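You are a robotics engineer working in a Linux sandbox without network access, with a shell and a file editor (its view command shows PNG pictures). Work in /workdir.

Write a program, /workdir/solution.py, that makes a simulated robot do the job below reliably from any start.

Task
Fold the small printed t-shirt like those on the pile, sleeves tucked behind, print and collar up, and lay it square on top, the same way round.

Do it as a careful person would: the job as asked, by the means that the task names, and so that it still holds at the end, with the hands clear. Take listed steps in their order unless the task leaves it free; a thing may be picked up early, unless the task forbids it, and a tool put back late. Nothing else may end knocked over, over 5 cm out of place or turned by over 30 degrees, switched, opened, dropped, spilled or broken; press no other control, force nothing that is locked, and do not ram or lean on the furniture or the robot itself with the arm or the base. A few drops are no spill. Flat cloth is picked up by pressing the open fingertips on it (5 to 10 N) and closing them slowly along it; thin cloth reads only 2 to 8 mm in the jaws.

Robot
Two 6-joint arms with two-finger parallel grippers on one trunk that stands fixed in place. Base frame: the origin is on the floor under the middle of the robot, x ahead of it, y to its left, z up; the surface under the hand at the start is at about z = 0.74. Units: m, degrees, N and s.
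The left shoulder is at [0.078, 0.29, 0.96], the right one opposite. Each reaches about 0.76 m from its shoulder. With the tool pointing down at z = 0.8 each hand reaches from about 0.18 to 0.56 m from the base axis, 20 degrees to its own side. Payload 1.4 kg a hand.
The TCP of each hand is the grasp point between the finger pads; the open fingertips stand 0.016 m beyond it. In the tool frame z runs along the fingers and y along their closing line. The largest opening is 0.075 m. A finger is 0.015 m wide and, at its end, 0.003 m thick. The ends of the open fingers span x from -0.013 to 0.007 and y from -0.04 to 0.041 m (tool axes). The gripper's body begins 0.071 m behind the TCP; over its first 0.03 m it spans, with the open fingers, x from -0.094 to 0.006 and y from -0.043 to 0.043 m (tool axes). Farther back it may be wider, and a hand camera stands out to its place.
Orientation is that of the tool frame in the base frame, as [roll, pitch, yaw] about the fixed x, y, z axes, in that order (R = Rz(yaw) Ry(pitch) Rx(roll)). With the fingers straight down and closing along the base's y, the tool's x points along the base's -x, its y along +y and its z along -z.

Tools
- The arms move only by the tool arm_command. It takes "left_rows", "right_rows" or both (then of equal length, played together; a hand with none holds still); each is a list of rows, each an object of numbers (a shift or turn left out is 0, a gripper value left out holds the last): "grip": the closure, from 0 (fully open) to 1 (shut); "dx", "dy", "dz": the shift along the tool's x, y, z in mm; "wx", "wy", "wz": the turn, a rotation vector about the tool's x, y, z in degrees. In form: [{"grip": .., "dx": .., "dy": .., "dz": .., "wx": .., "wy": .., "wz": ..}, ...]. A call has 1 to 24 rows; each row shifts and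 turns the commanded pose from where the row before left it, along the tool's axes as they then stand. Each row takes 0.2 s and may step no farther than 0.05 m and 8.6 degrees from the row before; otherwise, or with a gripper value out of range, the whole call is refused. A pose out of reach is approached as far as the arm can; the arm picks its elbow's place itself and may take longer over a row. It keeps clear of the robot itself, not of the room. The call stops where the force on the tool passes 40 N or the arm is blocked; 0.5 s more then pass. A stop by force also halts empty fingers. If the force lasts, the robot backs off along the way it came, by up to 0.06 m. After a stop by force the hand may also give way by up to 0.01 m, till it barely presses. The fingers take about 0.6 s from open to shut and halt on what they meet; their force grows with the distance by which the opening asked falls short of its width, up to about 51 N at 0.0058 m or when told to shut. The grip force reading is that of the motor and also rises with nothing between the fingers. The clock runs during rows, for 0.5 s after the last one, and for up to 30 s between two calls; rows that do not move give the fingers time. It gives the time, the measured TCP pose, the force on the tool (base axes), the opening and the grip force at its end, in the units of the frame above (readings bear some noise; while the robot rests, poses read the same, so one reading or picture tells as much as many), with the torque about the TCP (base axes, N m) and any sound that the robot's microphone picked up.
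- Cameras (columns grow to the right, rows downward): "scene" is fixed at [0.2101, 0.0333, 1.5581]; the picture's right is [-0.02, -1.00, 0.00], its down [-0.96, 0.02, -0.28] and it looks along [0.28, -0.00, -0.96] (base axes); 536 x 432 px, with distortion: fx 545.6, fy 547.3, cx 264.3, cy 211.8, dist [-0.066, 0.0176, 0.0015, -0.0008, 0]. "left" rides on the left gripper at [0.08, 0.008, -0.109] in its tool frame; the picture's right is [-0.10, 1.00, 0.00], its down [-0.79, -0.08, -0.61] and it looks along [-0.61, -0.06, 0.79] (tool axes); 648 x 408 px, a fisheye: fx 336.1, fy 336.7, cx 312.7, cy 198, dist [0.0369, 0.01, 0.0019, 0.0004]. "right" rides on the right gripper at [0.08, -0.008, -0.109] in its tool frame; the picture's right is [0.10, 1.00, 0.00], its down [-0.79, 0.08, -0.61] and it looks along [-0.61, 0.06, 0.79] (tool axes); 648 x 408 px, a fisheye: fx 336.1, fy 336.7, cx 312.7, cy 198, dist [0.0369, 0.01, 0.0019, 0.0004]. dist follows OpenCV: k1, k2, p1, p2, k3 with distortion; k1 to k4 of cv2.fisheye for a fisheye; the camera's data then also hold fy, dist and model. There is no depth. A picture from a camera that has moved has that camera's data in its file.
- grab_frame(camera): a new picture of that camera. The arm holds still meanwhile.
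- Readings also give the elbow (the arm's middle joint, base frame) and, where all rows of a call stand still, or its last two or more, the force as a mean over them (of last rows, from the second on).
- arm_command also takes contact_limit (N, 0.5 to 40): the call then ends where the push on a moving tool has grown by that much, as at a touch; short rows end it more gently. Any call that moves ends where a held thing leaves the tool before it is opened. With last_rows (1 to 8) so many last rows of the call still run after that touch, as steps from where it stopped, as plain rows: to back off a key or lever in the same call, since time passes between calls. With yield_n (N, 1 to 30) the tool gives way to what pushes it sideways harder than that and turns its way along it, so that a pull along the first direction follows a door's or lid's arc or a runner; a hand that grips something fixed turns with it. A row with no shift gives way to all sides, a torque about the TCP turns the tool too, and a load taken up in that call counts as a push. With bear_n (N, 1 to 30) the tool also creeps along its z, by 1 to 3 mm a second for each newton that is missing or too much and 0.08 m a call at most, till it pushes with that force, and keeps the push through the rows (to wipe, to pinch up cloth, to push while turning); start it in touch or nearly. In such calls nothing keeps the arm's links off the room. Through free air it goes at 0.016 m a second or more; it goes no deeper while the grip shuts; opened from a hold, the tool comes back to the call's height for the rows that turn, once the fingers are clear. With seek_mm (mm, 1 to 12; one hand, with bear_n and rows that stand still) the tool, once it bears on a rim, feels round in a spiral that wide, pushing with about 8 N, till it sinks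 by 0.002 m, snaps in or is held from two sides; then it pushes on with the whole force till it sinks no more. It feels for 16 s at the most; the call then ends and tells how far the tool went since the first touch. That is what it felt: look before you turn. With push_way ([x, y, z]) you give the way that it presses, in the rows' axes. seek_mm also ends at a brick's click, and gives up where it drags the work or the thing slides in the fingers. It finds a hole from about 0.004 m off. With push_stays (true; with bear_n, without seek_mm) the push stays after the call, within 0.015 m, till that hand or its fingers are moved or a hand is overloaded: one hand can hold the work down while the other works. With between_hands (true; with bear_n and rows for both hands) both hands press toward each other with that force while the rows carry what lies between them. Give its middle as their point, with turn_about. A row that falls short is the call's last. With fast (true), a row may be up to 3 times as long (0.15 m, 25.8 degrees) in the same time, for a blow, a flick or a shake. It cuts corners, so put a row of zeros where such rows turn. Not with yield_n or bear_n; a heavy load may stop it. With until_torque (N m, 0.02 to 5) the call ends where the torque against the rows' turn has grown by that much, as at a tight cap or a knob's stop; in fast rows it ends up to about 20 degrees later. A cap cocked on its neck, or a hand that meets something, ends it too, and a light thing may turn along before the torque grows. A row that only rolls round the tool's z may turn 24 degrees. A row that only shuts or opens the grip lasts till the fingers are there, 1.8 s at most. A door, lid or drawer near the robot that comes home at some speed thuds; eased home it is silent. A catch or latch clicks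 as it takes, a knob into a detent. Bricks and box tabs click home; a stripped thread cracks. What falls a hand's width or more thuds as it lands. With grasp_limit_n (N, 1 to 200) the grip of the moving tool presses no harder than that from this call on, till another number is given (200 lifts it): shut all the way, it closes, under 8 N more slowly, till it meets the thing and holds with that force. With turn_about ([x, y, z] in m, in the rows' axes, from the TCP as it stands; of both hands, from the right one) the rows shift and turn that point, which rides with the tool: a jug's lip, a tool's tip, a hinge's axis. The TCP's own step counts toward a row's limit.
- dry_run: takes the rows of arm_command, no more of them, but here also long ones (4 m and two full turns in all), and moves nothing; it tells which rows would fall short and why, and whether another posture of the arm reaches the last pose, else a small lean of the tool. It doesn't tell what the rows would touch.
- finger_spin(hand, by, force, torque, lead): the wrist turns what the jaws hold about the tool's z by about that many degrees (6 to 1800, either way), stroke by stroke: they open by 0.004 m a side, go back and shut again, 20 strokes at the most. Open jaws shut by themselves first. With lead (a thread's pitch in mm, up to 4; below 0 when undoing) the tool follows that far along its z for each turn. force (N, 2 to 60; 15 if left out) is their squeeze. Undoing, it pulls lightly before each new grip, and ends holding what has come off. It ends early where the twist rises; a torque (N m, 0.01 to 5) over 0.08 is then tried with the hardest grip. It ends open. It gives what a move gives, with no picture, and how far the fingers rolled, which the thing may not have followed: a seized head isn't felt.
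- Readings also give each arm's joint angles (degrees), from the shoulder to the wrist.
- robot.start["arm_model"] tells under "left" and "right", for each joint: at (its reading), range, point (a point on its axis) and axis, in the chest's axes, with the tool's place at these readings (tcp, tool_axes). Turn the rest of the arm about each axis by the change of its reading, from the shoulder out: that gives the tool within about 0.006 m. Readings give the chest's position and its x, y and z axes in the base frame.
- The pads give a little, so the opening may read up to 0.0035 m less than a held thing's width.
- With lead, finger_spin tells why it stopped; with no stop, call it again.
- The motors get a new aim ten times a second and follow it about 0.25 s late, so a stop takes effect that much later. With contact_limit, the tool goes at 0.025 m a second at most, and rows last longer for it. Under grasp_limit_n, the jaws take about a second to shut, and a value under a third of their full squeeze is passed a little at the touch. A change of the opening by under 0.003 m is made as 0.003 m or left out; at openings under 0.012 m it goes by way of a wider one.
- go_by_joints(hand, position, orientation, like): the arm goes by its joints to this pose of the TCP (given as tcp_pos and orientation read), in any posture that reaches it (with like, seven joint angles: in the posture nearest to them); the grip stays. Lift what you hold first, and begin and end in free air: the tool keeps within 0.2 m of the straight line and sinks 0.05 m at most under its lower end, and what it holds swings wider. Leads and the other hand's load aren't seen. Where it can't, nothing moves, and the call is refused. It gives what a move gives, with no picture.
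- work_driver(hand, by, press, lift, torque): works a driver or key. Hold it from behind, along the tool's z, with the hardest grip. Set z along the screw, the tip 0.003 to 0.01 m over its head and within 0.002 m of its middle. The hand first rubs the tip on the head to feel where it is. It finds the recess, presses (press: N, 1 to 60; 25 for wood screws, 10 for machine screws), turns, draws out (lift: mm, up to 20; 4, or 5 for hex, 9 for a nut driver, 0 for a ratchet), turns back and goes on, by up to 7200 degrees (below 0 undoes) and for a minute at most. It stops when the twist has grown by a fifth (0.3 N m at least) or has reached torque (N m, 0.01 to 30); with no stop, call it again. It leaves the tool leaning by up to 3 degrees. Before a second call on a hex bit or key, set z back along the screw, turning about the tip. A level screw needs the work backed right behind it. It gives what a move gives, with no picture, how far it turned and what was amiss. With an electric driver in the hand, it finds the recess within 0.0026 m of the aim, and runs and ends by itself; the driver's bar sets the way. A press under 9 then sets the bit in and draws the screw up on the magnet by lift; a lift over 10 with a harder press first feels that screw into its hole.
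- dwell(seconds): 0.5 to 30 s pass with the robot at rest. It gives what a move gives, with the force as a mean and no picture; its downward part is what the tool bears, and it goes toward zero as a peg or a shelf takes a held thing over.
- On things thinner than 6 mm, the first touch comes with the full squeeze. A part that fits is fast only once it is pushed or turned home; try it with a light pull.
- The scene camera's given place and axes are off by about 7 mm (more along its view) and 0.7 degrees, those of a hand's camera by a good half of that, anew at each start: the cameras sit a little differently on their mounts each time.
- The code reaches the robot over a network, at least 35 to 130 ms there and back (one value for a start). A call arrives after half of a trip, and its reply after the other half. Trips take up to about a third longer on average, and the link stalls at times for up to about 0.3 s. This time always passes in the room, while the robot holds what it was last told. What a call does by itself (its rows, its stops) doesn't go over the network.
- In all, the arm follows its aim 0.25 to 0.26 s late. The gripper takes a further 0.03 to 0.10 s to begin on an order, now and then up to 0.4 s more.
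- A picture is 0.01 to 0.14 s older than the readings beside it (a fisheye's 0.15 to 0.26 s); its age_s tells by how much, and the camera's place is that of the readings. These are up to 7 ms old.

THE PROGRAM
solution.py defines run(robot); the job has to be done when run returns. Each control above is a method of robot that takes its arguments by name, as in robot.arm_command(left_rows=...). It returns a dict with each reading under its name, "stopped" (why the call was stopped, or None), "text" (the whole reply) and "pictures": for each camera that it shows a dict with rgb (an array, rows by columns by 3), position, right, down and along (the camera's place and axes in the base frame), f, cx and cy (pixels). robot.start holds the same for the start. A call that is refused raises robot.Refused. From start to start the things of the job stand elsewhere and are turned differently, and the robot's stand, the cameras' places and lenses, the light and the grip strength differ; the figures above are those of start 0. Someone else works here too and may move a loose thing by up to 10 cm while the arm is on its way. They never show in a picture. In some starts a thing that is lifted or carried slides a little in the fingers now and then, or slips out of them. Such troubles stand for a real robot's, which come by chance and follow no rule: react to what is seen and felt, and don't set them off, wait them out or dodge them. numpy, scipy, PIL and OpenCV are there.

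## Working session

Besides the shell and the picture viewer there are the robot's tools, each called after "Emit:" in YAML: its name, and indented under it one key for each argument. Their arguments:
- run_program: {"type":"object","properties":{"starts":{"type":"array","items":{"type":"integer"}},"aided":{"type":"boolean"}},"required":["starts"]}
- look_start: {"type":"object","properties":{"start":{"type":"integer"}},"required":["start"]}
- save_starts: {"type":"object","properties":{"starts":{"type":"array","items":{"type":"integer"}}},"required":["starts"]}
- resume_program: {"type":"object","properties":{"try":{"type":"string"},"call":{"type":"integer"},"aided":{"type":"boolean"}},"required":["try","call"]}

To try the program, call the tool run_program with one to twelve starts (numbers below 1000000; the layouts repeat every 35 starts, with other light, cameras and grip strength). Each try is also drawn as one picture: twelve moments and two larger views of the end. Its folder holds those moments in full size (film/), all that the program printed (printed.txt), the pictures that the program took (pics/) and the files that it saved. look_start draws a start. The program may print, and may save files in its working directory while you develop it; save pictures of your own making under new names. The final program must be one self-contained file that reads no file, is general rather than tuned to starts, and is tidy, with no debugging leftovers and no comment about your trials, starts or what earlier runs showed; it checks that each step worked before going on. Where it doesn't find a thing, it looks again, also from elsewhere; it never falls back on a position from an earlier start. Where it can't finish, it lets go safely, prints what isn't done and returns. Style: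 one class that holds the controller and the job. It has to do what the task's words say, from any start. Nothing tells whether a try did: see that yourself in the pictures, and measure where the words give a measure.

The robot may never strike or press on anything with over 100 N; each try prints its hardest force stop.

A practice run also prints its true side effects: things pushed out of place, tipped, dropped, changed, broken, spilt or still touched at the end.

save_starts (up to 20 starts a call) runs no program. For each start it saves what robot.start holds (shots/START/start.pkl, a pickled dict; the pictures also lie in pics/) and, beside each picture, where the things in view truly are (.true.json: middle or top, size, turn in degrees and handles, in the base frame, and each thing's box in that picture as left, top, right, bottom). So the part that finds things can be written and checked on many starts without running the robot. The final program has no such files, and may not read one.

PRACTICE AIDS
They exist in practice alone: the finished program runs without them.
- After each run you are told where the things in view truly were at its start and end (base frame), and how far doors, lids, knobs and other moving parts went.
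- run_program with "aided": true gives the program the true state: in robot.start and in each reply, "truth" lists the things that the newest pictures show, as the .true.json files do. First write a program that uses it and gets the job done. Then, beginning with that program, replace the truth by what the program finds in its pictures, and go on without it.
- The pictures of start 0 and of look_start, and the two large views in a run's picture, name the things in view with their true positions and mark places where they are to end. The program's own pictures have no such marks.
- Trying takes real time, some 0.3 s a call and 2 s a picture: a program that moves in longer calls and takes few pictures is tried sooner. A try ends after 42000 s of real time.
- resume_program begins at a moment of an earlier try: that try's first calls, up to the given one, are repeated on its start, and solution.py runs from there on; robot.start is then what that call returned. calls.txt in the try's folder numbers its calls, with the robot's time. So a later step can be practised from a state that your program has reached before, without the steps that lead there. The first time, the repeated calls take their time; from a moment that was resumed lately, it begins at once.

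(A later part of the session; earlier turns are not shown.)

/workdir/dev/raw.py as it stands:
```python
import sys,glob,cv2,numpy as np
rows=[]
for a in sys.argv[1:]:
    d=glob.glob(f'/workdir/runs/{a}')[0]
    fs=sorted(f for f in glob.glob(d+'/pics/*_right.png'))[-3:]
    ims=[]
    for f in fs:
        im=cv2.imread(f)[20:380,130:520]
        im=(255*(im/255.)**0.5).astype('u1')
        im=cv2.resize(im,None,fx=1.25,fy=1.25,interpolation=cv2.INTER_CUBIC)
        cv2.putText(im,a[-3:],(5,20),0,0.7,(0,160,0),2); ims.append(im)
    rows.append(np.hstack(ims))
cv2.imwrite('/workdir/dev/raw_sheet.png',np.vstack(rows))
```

View /workdir/dev/raw_sheet.png

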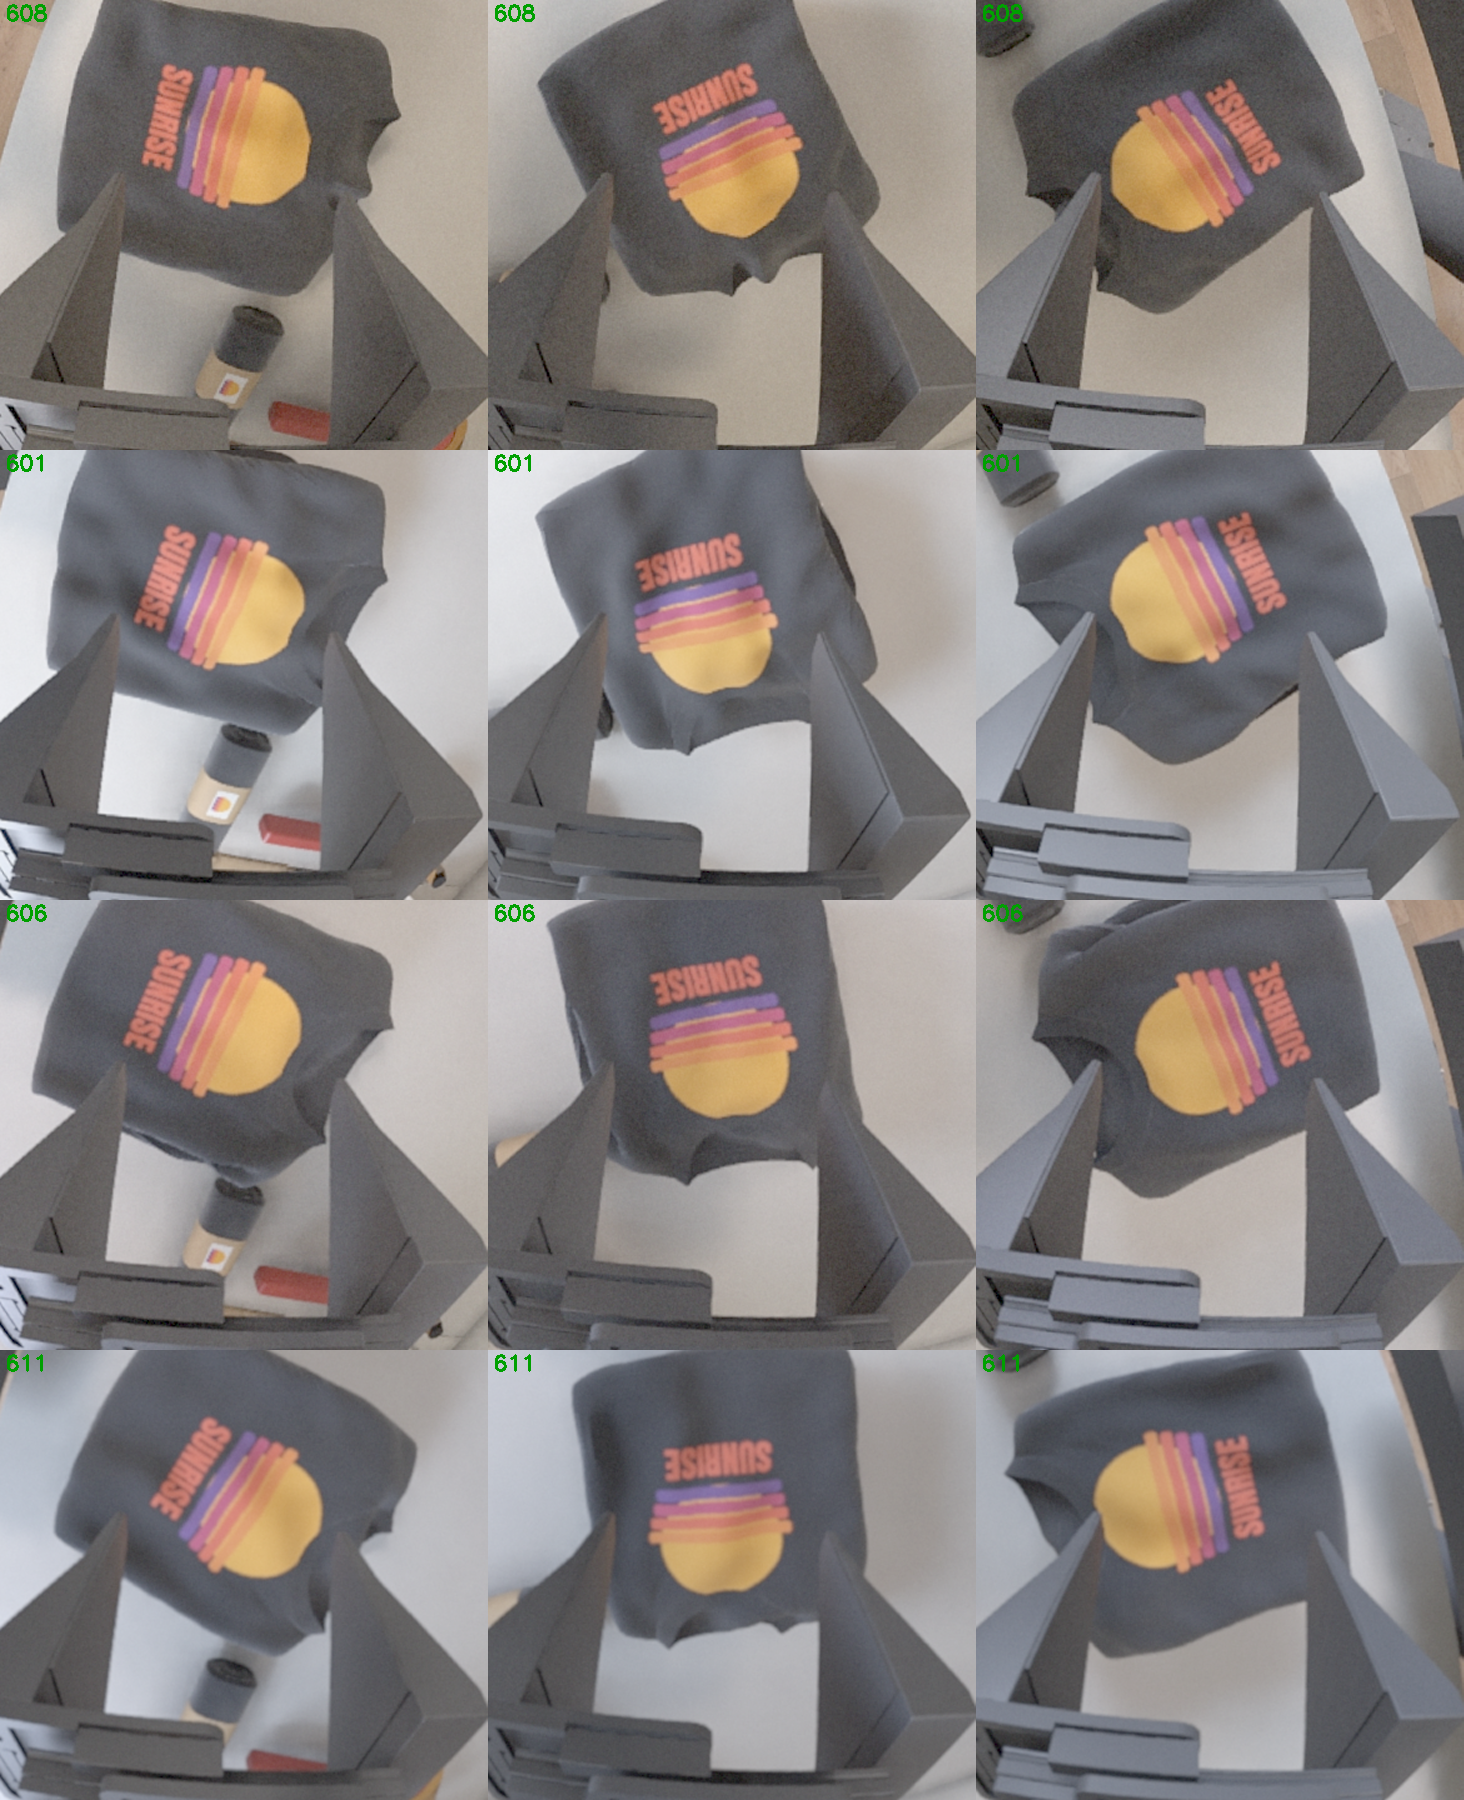

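View /workdir/runs/041_start608/film.png

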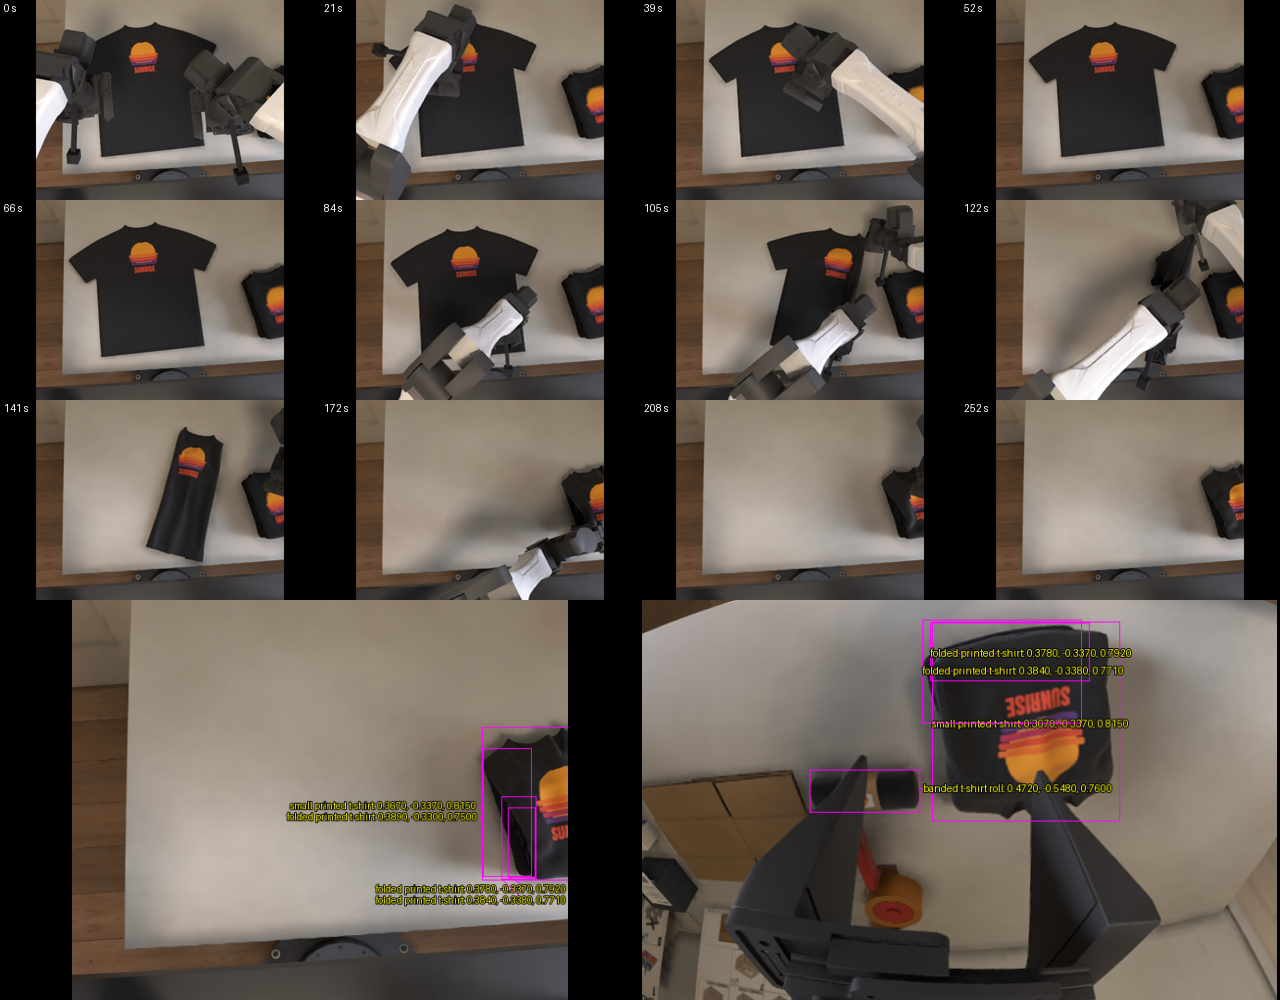

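Emit:
run_program:
  starts: [612,613,614,615,616,617,618,619,620,621,622,623]
  aided: false

```text
start 612: the program ran to its end; ended at 250 s after 133 calls; force stops 0; side effects: none; picture: runs/042_start612/film.png
truly, at the start (base frame, m): small printed t-shirt middle [0.477, 0.105, 0.742], its own corners (two of the hem, then the upper outer ends) [[0.253, 0.281, 0.742], [0.239, -0.051, 0.742], [0.579, -0.152, 0.743], [0.603, 0.352, 0.743]], the middle of its top edge [0.68, 0.096, 0.742], 100% lying open; folded printed t-shirt middle [0.415, -0.333, 0.792], turned -85.0 degrees; folded printed t-shirt middle [0.421, -0.336, 0.771], turned -84.0 degrees; folded printed t-shirt middle [0.427, -0.331, 0.75], turned -87.0 degrees
truly, at the end (base frame, m): small printed t-shirt middle [0.41, -0.33, 0.816], its own corners (two of the hem, then the upper outer ends) [[0.498, -0.295, 0.804], [0.489, -0.343, 0.808], [0.441, -0.377, 0.816], [0.471, -0.306, 0.809]], the middle of its top edge [0.522, -0.32, 0.804], 28% lying open; folded printed t-shirt middle [0.415, -0.333, 0.792], turned -85.0 degrees; folded printed t-shirt middle [0.421, -0.336, 0.771], turned -84.0 degrees; folded printed t-shirt middle [0.427, -0.331, 0.75], turned -87.0 degrees; banded t-shirt roll middle [0.472, -0.548, 0.76], turned -89.0 degrees
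truly, parts that move: brown carton left bottom flap turns from 90 (shut) to 0 (open) degrees: 0 at the start, 0 to 0 on the way, 0 at the end; brown carton left wall turns from 90 (shut) to 0 (open) degrees: 2 at the start, 2 to 2 on the way, 2 at the end; brown carton front bottom flap turns from 90 (shut) to 0 (open) degrees: 0 at the start, 0 to 0 on the way, 0 at the end; brown carton left top flap turns from 90 (shut) to 0 (open) degrees: 0 at the start, 0 to 0 on the way, 0 at the end; brown carton front top flap turns from 90 (shut) to 0 (open) degrees: 0 at the start, 0 to 0 on the way, 0 at the end
The shirt lies folded on the pile.

start 613: the program ran to its end; ended at 266 s after 142 calls; force stops 0; side effects: none; picture: runs/042_start613/film.png
truly, at the start (base frame, m): small printed t-shirt middle [0.43, 0.074, 0.742], its own corners (two of the hem, then the upper outer ends) [[0.222, 0.269, 0.742], [0.179, -0.061, 0.742], [0.511, -0.191, 0.743], [0.576, 0.31, 0.743]], the middle of its top edge [0.631, 0.048, 0.742], 100% lying open; folded printed t-shirt middle [0.288, -0.271, 0.792], turned -87.0 degrees; folded printed t-shirt middle [0.294, -0.275, 0.771], turned -86.0 degrees; folded printed t-shirt middle [0.299, -0.27, 0.75], turned -88.0 degrees
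truly, at the end (base frame, m): small printed t-shirt middle [0.292, -0.27, 0.815], its own corners (two of the hem, then the upper outer ends) [[0.376, -0.246, 0.808], [0.391, -0.324, 0.81], [0.319, -0.274, 0.81], [0.375, -0.276, 0.819]], the middle of its top edge [0.409, -0.279, 0.803], 27% lying open; folded printed t-shirt middle [0.288, -0.271, 0.792], turned -87.0 degrees; folded printed t-shirt middle [0.294, -0.275, 0.771], turned -86.0 degrees; folded printed t-shirt middle [0.299, -0.27, 0.75], turned -88.0 degrees; banded t-shirt roll middle [0.422, -0.548, 0.76], turned -89.0 degrees; brown carton left bottom flap middle [0.43, -0.73, 0.748], turned to 0.0 degrees (shut 90.0, open 0.0)
truly, parts that move: brown carton left bottom flap turns from 90 (shut) to 0 (open) degrees: 0 at the start, 0 to 0 on the way, 0 at the end; brown carton left wall turns from 90 (shut) to 0 (open) degrees: 2 at the start, 2 to 2 on the way, 2 at the end
The shirt lies folded on the pile.

start 614: the program ran to its end; ended at 355 s after 179 calls; force stops 0; side effects: none; picture: runs/042_start614/film.png
truly, at the start (base frame, m): small printed t-shirt middle [0.522, -0.001, 0.742], its own corners (two of the hem, then the upper outer ends) [[0.3, 0.178, 0.742], [0.282, -0.155, 0.742], [0.623, -0.26, 0.743], [0.651, 0.244, 0.743]], the middle of its top edge [0.725, -0.013, 0.742], 100% lying open; folded printed t-shirt middle [0.371, -0.412, 0.792], turned -107.0 degrees; folded printed t-shirt middle [0.371, -0.423, 0.771], turned -106.0 degrees; folded printed t-shirt middle [0.378, -0.417, 0.75], turned -108.0 degrees
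truly, at the end (base frame, m): small printed t-shirt middle [0.363, -0.416, 0.816], its own corners (two of the hem, then the upper outer ends) [[0.408, -0.446, 0.81], [0.429, -0.504, 0.808], [0.391, -0.418, 0.82], [0.396, -0.428, 0.814]], the middle of its top edge [0.469, -0.466, 0.806], 28% lying open; folded printed t-shirt middle [0.374, -0.413, 0.792], turned -108.0 degrees; folded printed t-shirt middle [0.376, -0.417, 0.771], turned -108.0 degrees; folded printed t-shirt middle [0.379, -0.417, 0.75], turned -108.0 degrees; banded t-shirt roll middle [0.472, -0.648, 0.76], turned -89.0 degrees
truly, parts that move: brown carton left bottom flap turns from 90 (shut) to 0 (open) degrees: 0 at the start, 0 to 0 on the way, 0 at the end; brown carton front bottom flap turns from 90 (shut) to 0 (open) degrees: 0 at the start, 0 to 0 on the way, 0 at the end; brown carton left wall turns from 90 (shut) to 0 (open) degrees: 2 at the start, 2 to 2 on the way, 2 at the end
The shirt lies folded on the pile.

start 615: the program ran to its end; ended at 294 s after 147 calls; force stops 0; side effects: none; picture: runs/042_start615/film.png
truly, at the start (base frame, m): small printed t-shirt middle [0.506, -0.032, 0.742], its own corners (two of the hem, then the upper outer ends) [[0.286, 0.149, 0.742], [0.264, -0.183, 0.742], [0.604, -0.292, 0.743], [0.637, 0.212, 0.743]], the middle of its top edge [0.709, -0.046, 0.742], 100% lying open; folded printed t-shirt middle [0.437, -0.429, 0.792], turned -94.0 degrees; folded printed t-shirt middle [0.44, -0.438, 0.771], turned -93.0 degrees; folded printed t-shirt middle [0.446, -0.434, 0.75], turned -95.0 degrees
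truly, at the end (base frame, m): small printed t-shirt middle [0.439, -0.43, 0.816], its own corners (two of the hem, then the upper outer ends) [[0.528, -0.388, 0.809], [0.508, -0.461, 0.816], [0.499, -0.441, 0.814], [0.477, -0.424, 0.823]], the middle of its top edge [0.55, -0.443, 0.804], 28% lying open; folded printed t-shirt middle [0.44, -0.43, 0.792], turned -95.0 degrees; folded printed t-shirt middle [0.444, -0.434, 0.771], turned -94.0 degrees; folded printed t-shirt middle [0.448, -0.434, 0.75], turned -94.0 degrees; banded t-shirt roll middle [0.472, -0.648, 0.76], turned -89.0 degrees
truly, parts that move: brown carton left bottom flap turns from 90 (shut) to 0 (open) degrees: 0 at the start, 0 to 0 on the way, 0 at the end; brown carton left wall turns from 90 (shut) to 0 (open) degrees: 2 at the start, 2 to 2 on the way, 2 at the end; brown carton front bottom flap turns from 90 (shut) to 0 (open) degrees: 0 at the start, 0 to 0 on the way, 0 at the end; brown carton left top flap turns from 90 (shut) to 0 (open) degrees: 0 at the start, 0 to 0 on the way, 0 at the end; brown carton front top flap turns from 90 (shut) to 0 (open) degrees: 0 at the start, 0 to 0 on the way, 0 at the end
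The shirt lies folded on the pile.

start 616: the program ran to its end; ended at 271 s after 144 calls; force stops 0; side effects: none; picture: runs/042_start616/film.png
truly, at the start (base frame, m): small printed t-shirt middle [0.477, -0.022, 0.742], its own corners (two of the hem, then the upper outer ends) [[0.268, 0.172, 0.742], [0.227, -0.158, 0.742], [0.558, -0.285, 0.743], [0.622, 0.214, 0.743]], the middle of its top edge [0.678, -0.047, 0.742], 100% lying open; folded printed t-shirt middle [0.297, -0.36, 0.792], turned -88.0 degrees; folded printed t-shirt middle [0.304, -0.365, 0.771], turned -87.0 degrees; folded printed t-shirt middle [0.307, -0.361, 0.75], turned -90.0 degrees
truly, at the end (base frame, m): small printed t-shirt middle [0.29, -0.361, 0.815], its own corners (two of the hem, then the upper outer ends) [[0.379, -0.328, 0.811], [0.375, -0.409, 0.805], [0.322, -0.376, 0.818], [0.347, -0.405, 0.819]], the middle of its top edge [0.405, -0.368, 0.804], 27% lying open; folded printed t-shirt middle [0.297, -0.36, 0.792], turned -88.0 degrees; folded printed t-shirt middle [0.304, -0.365, 0.771], turned -87.0 degrees; folded printed t-shirt middle [0.307, -0.361, 0.75], turned -90.0 degrees; banded t-shirt roll middle [0.422, -0.648, 0.76], turned -89.0 degrees
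truly, parts that move: brown carton left bottom flap turns from 90 (shut) to 0 (open) degrees: 0 at the start, 0 to 0 on the way, 0 at the end; brown carton left wall turns from 90 (shut) to 0 (open) degrees: 2 at the start, 2 to 2 on the way, 2 at the end
The shirt lies folded on the pile.

start 617: the program ran to its end; ended at 356 s after 180 calls; force stops 0; side effects: none; picture: runs/042_start617/film.png
truly, at the start (base frame, m): small printed t-shirt middle [0.535, 0.067, 0.742], its own corners (two of the hem, then the upper outer ends) [[0.305, 0.235, 0.742], [0.302, -0.098, 0.742], [0.648, -0.186, 0.743], [0.651, 0.319, 0.743]], the middle of its top edge [0.738, 0.066, 0.742], 100% lying open; folded printed t-shirt middle [0.472, -0.329, 0.792], turned -94.0 degrees; folded printed t-shirt middle [0.475, -0.339, 0.771], turned -93.0 degrees; folded printed t-shirt middle [0.481, -0.336, 0.75], turned -96.0 degrees
truly, at the end (base frame, m): small printed t-shirt middle [0.454, -0.33, 0.815], its own corners (two of the hem, then the upper outer ends) [[0.511, -0.296, 0.819], [0.543, -0.404, 0.811], [0.493, -0.335, 0.829], [0.503, -0.323, 0.81]], the middle of its top edge [0.565, -0.349, 0.804], 29% lying open; folded printed t-shirt middle [0.462, -0.33, 0.792], turned -95.0 degrees; folded printed t-shirt middle [0.463, -0.335, 0.771], turned -95.0 degrees; folded printed t-shirt middle [0.469, -0.334, 0.75], turned -95.0 degrees; banded t-shirt roll middle [0.472, -0.548, 0.76], turned -89.0 degrees
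truly, parts that move: brown carton left bottom flap turns from 90 (shut) to 0 (open) degrees: 0 at the start, 0 to 0 on the way, 0 at the end; brown carton left wall turns from 90 (shut) to 0 (open) degrees: 2 at the start, 2 to 2 on the way, 2 at the end; brown carton front bottom flap turns from 90 (shut) to 0 (open) degrees: 0 at the start, 0 to 0 on the way, 0 at the end; brown carton left top flap turns from 90 (shut) to 0 (open) degrees: 0 at the start, 0 to 0 on the way, 0 at the end; brown carton front top flap turns from 90 (shut) to 0 (open) degrees: 0 at the start, 0 to 0 on the way, 0 at the end
The shirt lies folded on the pile.

start 618: the program ran to its end; ended at 334 s after 168 calls; force stops 0; side effects: none; picture: runs/042_start618/film.png
truly, at the start (base frame, m): small printed t-shirt middle [0.451, -0.035, 0.742], its own corners (two of the hem, then the upper outer ends) [[0.23, 0.145, 0.742], [0.21, -0.187, 0.742], [0.55, -0.294, 0.743], [0.581, 0.209, 0.743]], the middle of its top edge [0.654, -0.048, 0.742], 100% lying open; folded printed t-shirt middle [0.327, -0.397, 0.792], turned -98.0 degrees; folded printed t-shirt middle [0.33, -0.41, 0.771], turned -97.0 degrees; folded printed t-shirt middle [0.336, -0.406, 0.75], turned -99.0 degrees
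truly, at the end (base frame, m): small printed t-shirt middle [0.325, -0.393, 0.816], its own corners (two of the hem, then the upper outer ends) [[0.424, -0.334, 0.807], [0.395, -0.419, 0.81], [0.394, -0.4, 0.815], [0.376, -0.41, 0.826]], the middle of its top edge [0.44, -0.403, 0.804], 28% lying open; folded printed t-shirt middle [0.331, -0.397, 0.792], turned -100.0 degrees; folded printed t-shirt middle [0.333, -0.41, 0.771], turned -98.0 degrees; folded printed t-shirt middle [0.337, -0.412, 0.75], turned -100.0 degrees; banded t-shirt roll middle [0.422, -0.648, 0.76], turned -89.0 degrees
truly, parts that move: brown carton left bottom flap turns from 90 (shut) to 0 (open) degrees: 0 at the start, 0 to 0 on the way, 0 at the end; brown carton front bottom flap turns from 90 (shut) to 0 (open) degrees: 0 at the start, 0 to 0 on the way, 0 at the end; brown carton left wall turns from 90 (shut) to 0 (open) degrees: 2 at the start, 2 to 2 on the way, 2 at the end; brown carton left top flap turns from 90 (shut) to 0 (open) degrees: 0 at the start, 0 to 0 on the way, 0 at the end
The shirt lies folded on the pile.

start 619: the program ran to its end; ended at 241 s after 122 calls; force stops 0; side effects: none; picture: runs/042_start619/film.png
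truly, at the start (base frame, m): small printed t-shirt middle [0.476, 0.038, 0.742], its own corners (two of the hem, then the upper outer ends) [[0.267, 0.232, 0.742], [0.226, -0.098, 0.742], [0.558, -0.226, 0.743], [0.621, 0.274, 0.742]], the middle of its top edge [0.677, 0.013, 0.742], 100% lying open; folded printed t-shirt middle [0.301, -0.376, 0.792], turned -95.0 degrees; folded printed t-shirt middle [0.304, -0.387, 0.771], turned -94.0 degrees; folded printed t-shirt middle [0.31, -0.383, 0.75], turned -97.0 degrees
truly, at the end (base frame, m): small printed t-shirt middle [0.288, -0.376, 0.814], its own corners (two of the hem, then the upper outer ends) [[0.358, -0.343, 0.807], [0.384, -0.434, 0.811], [0.311, -0.38, 0.83], [0.351, -0.37, 0.803]], the middle of its top edge [0.4, -0.401, 0.804], 29% lying open; folded printed t-shirt middle [0.301, -0.376, 0.792], turned -95.0 degrees; folded printed t-shirt middle [0.304, -0.387, 0.771], turned -94.0 degrees; folded printed t-shirt middle [0.31, -0.383, 0.75], turned -97.0 degrees; banded t-shirt roll middle [0.422, -0.598, 0.76], turned -89.0 degrees
truly, parts that move: brown carton left bottom flap turns from 90 (shut) to 0 (open) degrees: 0 at the start, 0 to 0 on the way, 0 at the end; brown carton front bottom flap turns from 90 (shut) to 0 (open) degrees: 0 at the start, 0 to 0 on the way, 0 at the end; brown carton left wall turns from 90 (shut) to 0 (open) degrees: 2 at the start, 2 to 2 on the way, 2 at the end; brown carton left top flap turns from 90 (shut) to 0 (open) degrees: 0 at the start, 0 to 0 on the way, 0 at the end; brown carton front top flap turns from 90 (shut) to 0 (open) degrees: 0 at the start, 0 to 0 on the way, 0 at the end
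The shirt lies folded on the pile.

start 620: the program ran to its end; ended at 324 s after 165 calls; force stops 0; side effects: none; picture: runs/042_start620/film.png
truly, at the start (base frame, m): small printed t-shirt middle [0.533, -0.033, 0.742], its own corners (two of the hem, then the upper outer ends) [[0.304, 0.136, 0.742], [0.3, -0.197, 0.742], [0.644, -0.287, 0.743], [0.651, 0.218, 0.743]], the middle of its top edge [0.736, -0.036, 0.742], 100% lying open; folded printed t-shirt middle [0.362, -0.406, 0.792], turned -92.0 degrees; folded printed t-shirt middle [0.366, -0.414, 0.771], turned -91.0 degrees; folded printed t-shirt middle [0.371, -0.41, 0.75], turned -94.0 degrees
truly, at the end (base frame, m): small printed t-shirt middle [0.353, -0.402, 0.815], its own corners (two of the hem, then the upper outer ends) [[0.455, -0.389, 0.81], [0.412, -0.437, 0.807], [0.427, -0.395, 0.814], [0.398, -0.412, 0.81]], the middle of its top edge [0.471, -0.392, 0.805], 29% lying open; folded printed t-shirt middle [0.366, -0.402, 0.792], turned -94.0 degrees; folded printed t-shirt middle [0.368, -0.408, 0.771], turned -92.0 degrees; folded printed t-shirt middle [0.372, -0.41, 0.75], turned -93.0 degrees; banded t-shirt roll middle [0.472, -0.648, 0.76], turned -89.0 degrees
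truly, parts that move: brown carton left bottom flap turns from 90 (shut) to 0 (open) degrees: 0 at the start, 0 to 0 on the way, 0 at the end; brown carton front bottom flap turns from 90 (shut) to 0 (open) degrees: 0 at the start, 0 to 0 on the way, 0 at the end; brown carton left wall turns from 90 (shut) to 0 (open) degrees: 2 at the start, 2 to 2 on the way, 2 at the end; brown carton left top flap turns from 90 (shut) to 0 (open) degrees: 0 at the start, 0 to 0 on the way, 0 at the end
The shirt lies folded on the pile.

start 621: the program ran to its end; ended at 223 s after 122 calls; force stops 0; side effects: none; picture: runs/042_start621/film.png
truly, at the start (base frame, m): small printed t-shirt middle [0.477, 0.034, 0.742], its own corners (two of the hem, then the upper outer ends) [[0.252, 0.209, 0.742], [0.239, -0.123, 0.742], [0.582, -0.223, 0.743], [0.602, 0.281, 0.743]], the middle of its top edge [0.68, 0.026, 0.742], 100% lying open; folded printed t-shirt middle [0.294, -0.379, 0.792], turned -92.0 degrees; folded printed t-shirt middle [0.297, -0.387, 0.771], turned -91.0 degrees; folded printed t-shirt middle [0.303, -0.383, 0.75], turned -94.0 degrees
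truly, at the end (base frame, m): small printed t-shirt middle [0.283, -0.381, 0.816], its own corners (two of the hem, then the upper outer ends) [[0.346, -0.35, 0.807], [0.375, -0.429, 0.81], [0.322, -0.371, 0.812], [0.347, -0.367, 0.804]], the middle of its top edge [0.395, -0.39, 0.804], 29% lying open; folded printed t-shirt middle [0.294, -0.379, 0.792], turned -92.0 degrees; folded printed t-shirt middle [0.297, -0.387, 0.771], turned -91.0 degrees; folded printed t-shirt middle [0.303, -0.383, 0.75], turned -94.0 degrees; banded t-shirt roll middle [0.422, -0.598, 0.76], turned -89.0 degrees
truly, parts that move: brown carton left bottom flap turns from 90 (shut) to 0 (open) degrees: 0 at the start, 0 to 0 on the way, 0 at the end; brown carton front bottom flap turns from 90 (shut) to 0 (open) degrees: 0 at the start, 0 to 0 on the way, 0 at the end; brown carton left wall turns from 90 (shut) to 0 (open) degrees: 2 at the start, 2 to 2 on the way, 2 at the end; brown carton left top flap turns from 90 (shut) to 0 (open) degrees: 0 at the start, 0 to 0 on the way, 0 at the end
The shirt lies folded on the pile.

start 622: the program ran to its end; ended at 246 s after 131 calls; force stops 0; side effects: none; picture: runs/042_start622/film.png
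truly, at the start (base frame, m): small printed t-shirt middle [0.441, 0.072, 0.742], its own corners (two of the hem, then the upper outer ends) [[0.217, 0.249, 0.742], [0.202, -0.084, 0.742], [0.544, -0.186, 0.743], [0.567, 0.319, 0.743]], the middle of its top edge [0.644, 0.063, 0.742], 100% lying open; folded printed t-shirt middle [0.366, -0.329, 0.792], turned -88.0 degrees; folded printed t-shirt middle [0.372, -0.334, 0.771], turned -87.0 degrees; folded printed t-shirt middle [0.377, -0.329, 0.75], turned -89.0 degrees
truly, at the end (base frame, m): small printed t-shirt middle [0.359, -0.33, 0.816], its own corners (two of the hem, then the upper outer ends) [[0.425, -0.275, 0.804], [0.442, -0.388, 0.808], [0.393, -0.335, 0.823], [0.4, -0.316, 0.813]], the middle of its top edge [0.471, -0.326, 0.804], 28% lying open; folded printed t-shirt middle [0.366, -0.329, 0.792], turned -88.0 degrees; folded printed t-shirt middle [0.372, -0.334, 0.771], turned -87.0 degrees; folded printed t-shirt middle [0.377, -0.329, 0.75], turned -89.0 degrees; banded t-shirt roll middle [0.422, -0.548, 0.76], turned -89.0 degrees; brown carton left bottom flap middle [0.43, -0.73, 0.748], turned to 0.0 degrees (shut 90.0, open 0.0)
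truly, parts that move: brown carton left bottom flap turns from 90 (shut) to 0 (open) degrees: 0 at the start, 0 to 0 on the way, 0 at the end; brown carton front bottom flap turns from 90 (shut) to 0 (open) degrees: 0 at the start, 0 to 0 on the way, 0 at the end; brown carton left wall turns from 90 (shut) to 0 (open) degrees: 2 at the start, 2 to 2 on the way, 2 at the end; brown carton left top flap turns from 90 (shut) to 0 (open) degrees: 0 at the start, 0 to 0 on the way, 0 at the end; brown carton front top flap turns from 90 (shut) to 0 (open) degrees: 0 at the start, 0 to 0 on the way, 0 at the end
The shirt lies folded on the pile.

start 623: the program ran to its end; ended at 222 s after 118 calls; force stops 0; side effects: none; picture: runs/042_start623/film.png
truly, at the start (base frame, m): small printed t-shirt middle [0.449, 0.111, 0.742], its own corners (two of the hem, then the upper outer ends) [[0.227, 0.29, 0.742], [0.209, -0.043, 0.742], [0.55, -0.147, 0.743], [0.577, 0.357, 0.743]], the middle of its top edge [0.652, 0.1, 0.742], 100% lying open; folded printed t-shirt middle [0.292, -0.339, 0.792], turned -85.0 degrees; folded printed t-shirt middle [0.298, -0.341, 0.771], turned -84.0 degrees; folded printed t-shirt middle [0.304, -0.337, 0.75], turned -87.0 degrees
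truly, at the end (base frame, m): small printed t-shirt middle [0.284, -0.337, 0.815], its own corners (two of the hem, then the upper outer ends) [[0.347, -0.282, 0.818], [0.366, -0.387, 0.813], [0.32, -0.336, 0.826], [0.348, -0.325, 0.803]], the middle of its top edge [0.397, -0.338, 0.804], 30% lying open; folded printed t-shirt middle [0.292, -0.339, 0.792], turned -85.0 degrees; folded printed t-shirt middle [0.298, -0.341, 0.771], turned -84.0 degrees; folded printed t-shirt middle [0.304, -0.337, 0.75], turned -87.0 degrees; banded t-shirt roll middle [0.422, -0.548, 0.76], turned -89.0 degrees; brown carton left bottom flap middle [0.43, -0.73, 0.748], turned to 0.0 degrees (shut 90.0, open 0.0)
truly, parts that move: brown carton left bottom flap turns from 90 (shut) to 0 (open) degrees: 0 at the start, 0 to 0 on the way, 0 at the end; brown carton front bottom flap turns from 90 (shut) to 0 (open) degrees: 0 at the start, 0 to 0 on the way, 0 at the end; brown carton left wall turns from 90 (shut) to 0 (open) degrees: 2 at the start, 2 to 2 on the way, 2 at the end; brown carton left top flap turns from 90 (shut) to 0 (open) degrees: 0 at the start, 0 to 0 on the way, 0 at the end
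The shirt lies folded on the pile.
```

```bash
cd /workdir && cat >> dev/ends.txt <<'E'
42 612 0.415 -0.333 -85  0.415 -0.333 -85  0.41 -0.33 0.816  0.522 -0.32 0.804
42 613 0.288 -0.271 -87  0.288 -0.271 -87  0.292 -0.27 0.815  0.409 -0.279 0.803
42 614 0.371 -0.412 -107  0.374 -0.413 -108  0.363 -0.416 0.816  0.469 -0.466 0.806
42 615 0.437 -0.429 -94  0.44 -0.43 -95  0.439 -0.43 0.816  0.55 -0.443 0.804
42 616 0.297 -0.36 -88  0.297 -0.36 -88  0.29 -0.361 0.815  0.405 -0.368 0.804
42 617 0.472 -0.329 -94  0.462 -0.33 -95  0.454 -0.33 0.815  0.565 -0.349 0.804
42 618 0.327 -0.397 -98  0.331 -0.397 -100  0.325 -0.393 0.816  0.44 -0.403 0.804
42 619 0.301 -0.376 -95  0.301 -0.376 -95  0.288 -0.376 0.814  0.4 -0.401 0.804
42 620 0.362 -0.406 -92  0.366 -0.402 -94  0.353 -0.402 0.815  0.471 -0.392 0.805
42 621 0.294 -0.379 -92  0.294 -0.379 -92  0.283 -0.381 0.816  0.395 -0.39 0.804
42 622 0.366 -0.329 -88  0.366 -0.329 -88  0.359 -0.33 0.816  0.471 -0.326 0.804
42 623 0.292 -0.339 -85  0.292 -0.339 -85  0.284 -0.337 0.815  0.397 -0.338 0.804
E
python3 dev/fin2.py 42; cat runs/042_*/printed.txt | sort | uniq -c
```

```text
612 [True, True, True] u -110..112 v -89..98 size 223 x 188 widths [160. 169. 175. 185. 185.] true middle [-5.  3.] neck [108.   4.] pile moved 0
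613 [True, True, True] u -164..114 v -93..105 size 279 x 199 widths [186. 174. 177. 189. 192.] true middle [4. 1.] neck [120. -14.] pile moved 0
614 [True, True, True] u -116..114 v -108..88 size 231 x 197 widths [174. 174. 179. 189. 191.] true middle [-10.  -6.] neck [107. -21.] pile moved 3
615 [True, True, True] u -109..113 v -97..105 size 223 x 203 widths [152. 171. 185. 194. 201.] true middle [-1. -0.] neck [111.  -3.] pile moved 3
616 [True, True, True] u -127..113 v -93..95 size 241 x 189 widths [175. 165. 172. 179. 181.] true middle [-7. -1.] neck [108. -12.] pile moved 0
617 [True, True, True] u -114..107 v -101..94 size 222 x 196 widths [167. 174. 191. 194. 187.] true middle [-8. -1.] neck [104. -10.] pile moved 10
618 [True, True, True] u -110..108 v -84..99 size 219 x 184 widths [171. 171. 177. 182. 184.] true middle [-7.  3.] neck [108.  13.] pile moved 4
619 [True, True, True] u -118..102 v -97..103 size 221 x 201 widths [169. 177. 187. 193. 195.] true middle [-13.  -1.] neck [101. -16.] pile moved 0
620 [True, True, True] u -119..109 v -102..93 size 229 x 196 widths [175. 183. 186. 187. 191.] true middle [-13.  -1.] neck [104.  17.] pile moved 5
621 [True, True, True] u -116..108 v -102..91 size 225 x 194 widths [174. 178. 188. 194. 190.] true middle [-11.  -2.] neck [101.  -7.] pile moved 0
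622 [True, True, True] u -116..110 v -114..95 size 227 x 210 widths [169. 178. 188. 199. 190.] true middle [-7. -1.] neck [105.  -1.] pile moved 0
623 [True, True, True] u -117..111 v -102..104 size 229 x 207 widths [189. 189. 190. 203. 205.] true middle [-8.  3.] neck [105.  -8.] pile moved 0
     12 The shirt lies folded on the pile.
```

View /workdir/dev/sheet.png

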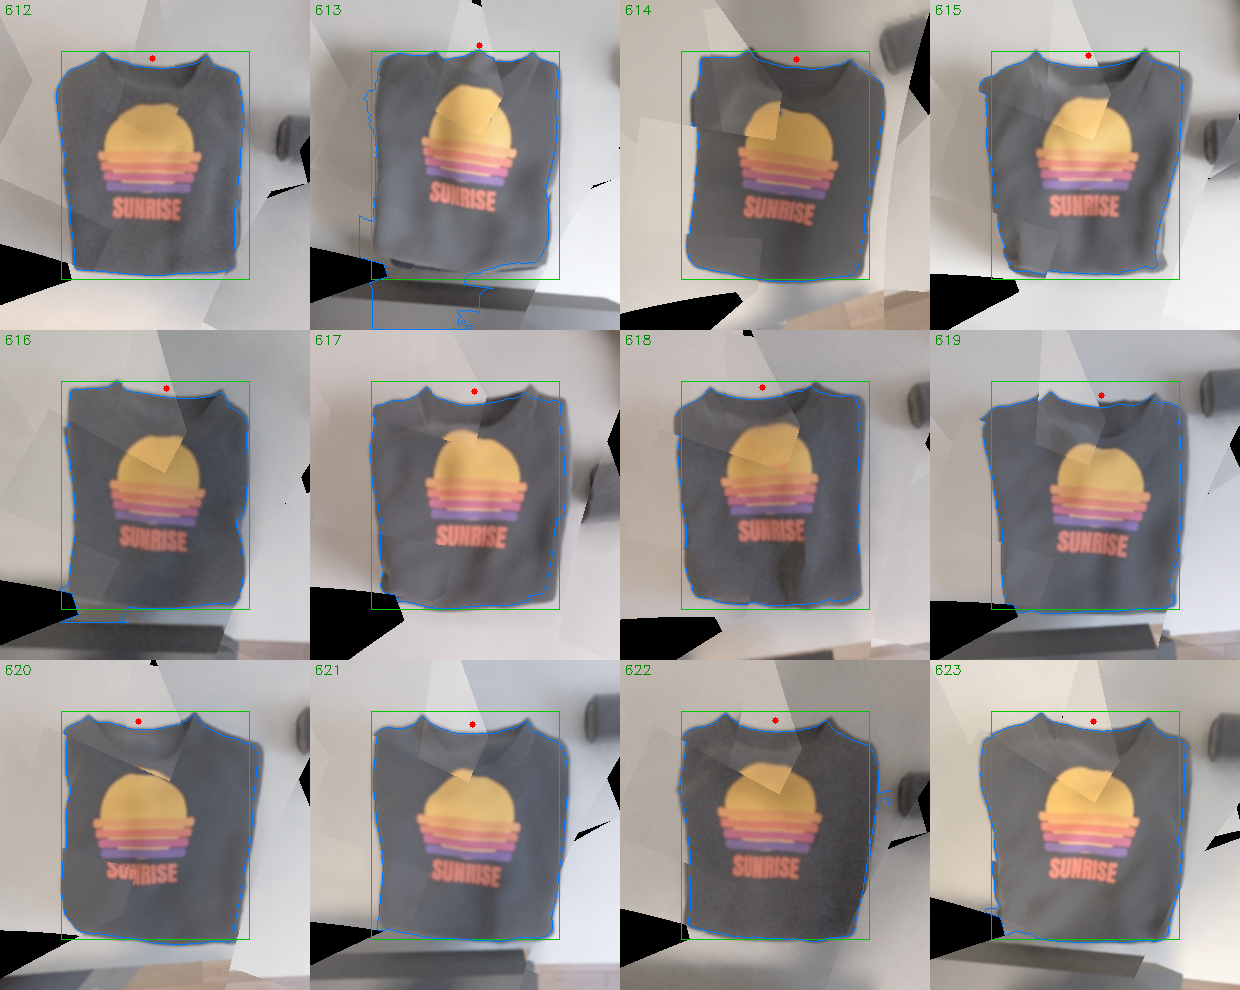

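```bash
cd /workdir && python3 dev/raw.py 042_start613 042_start614 042_start615 042_start623
```

```text
(no output)
```

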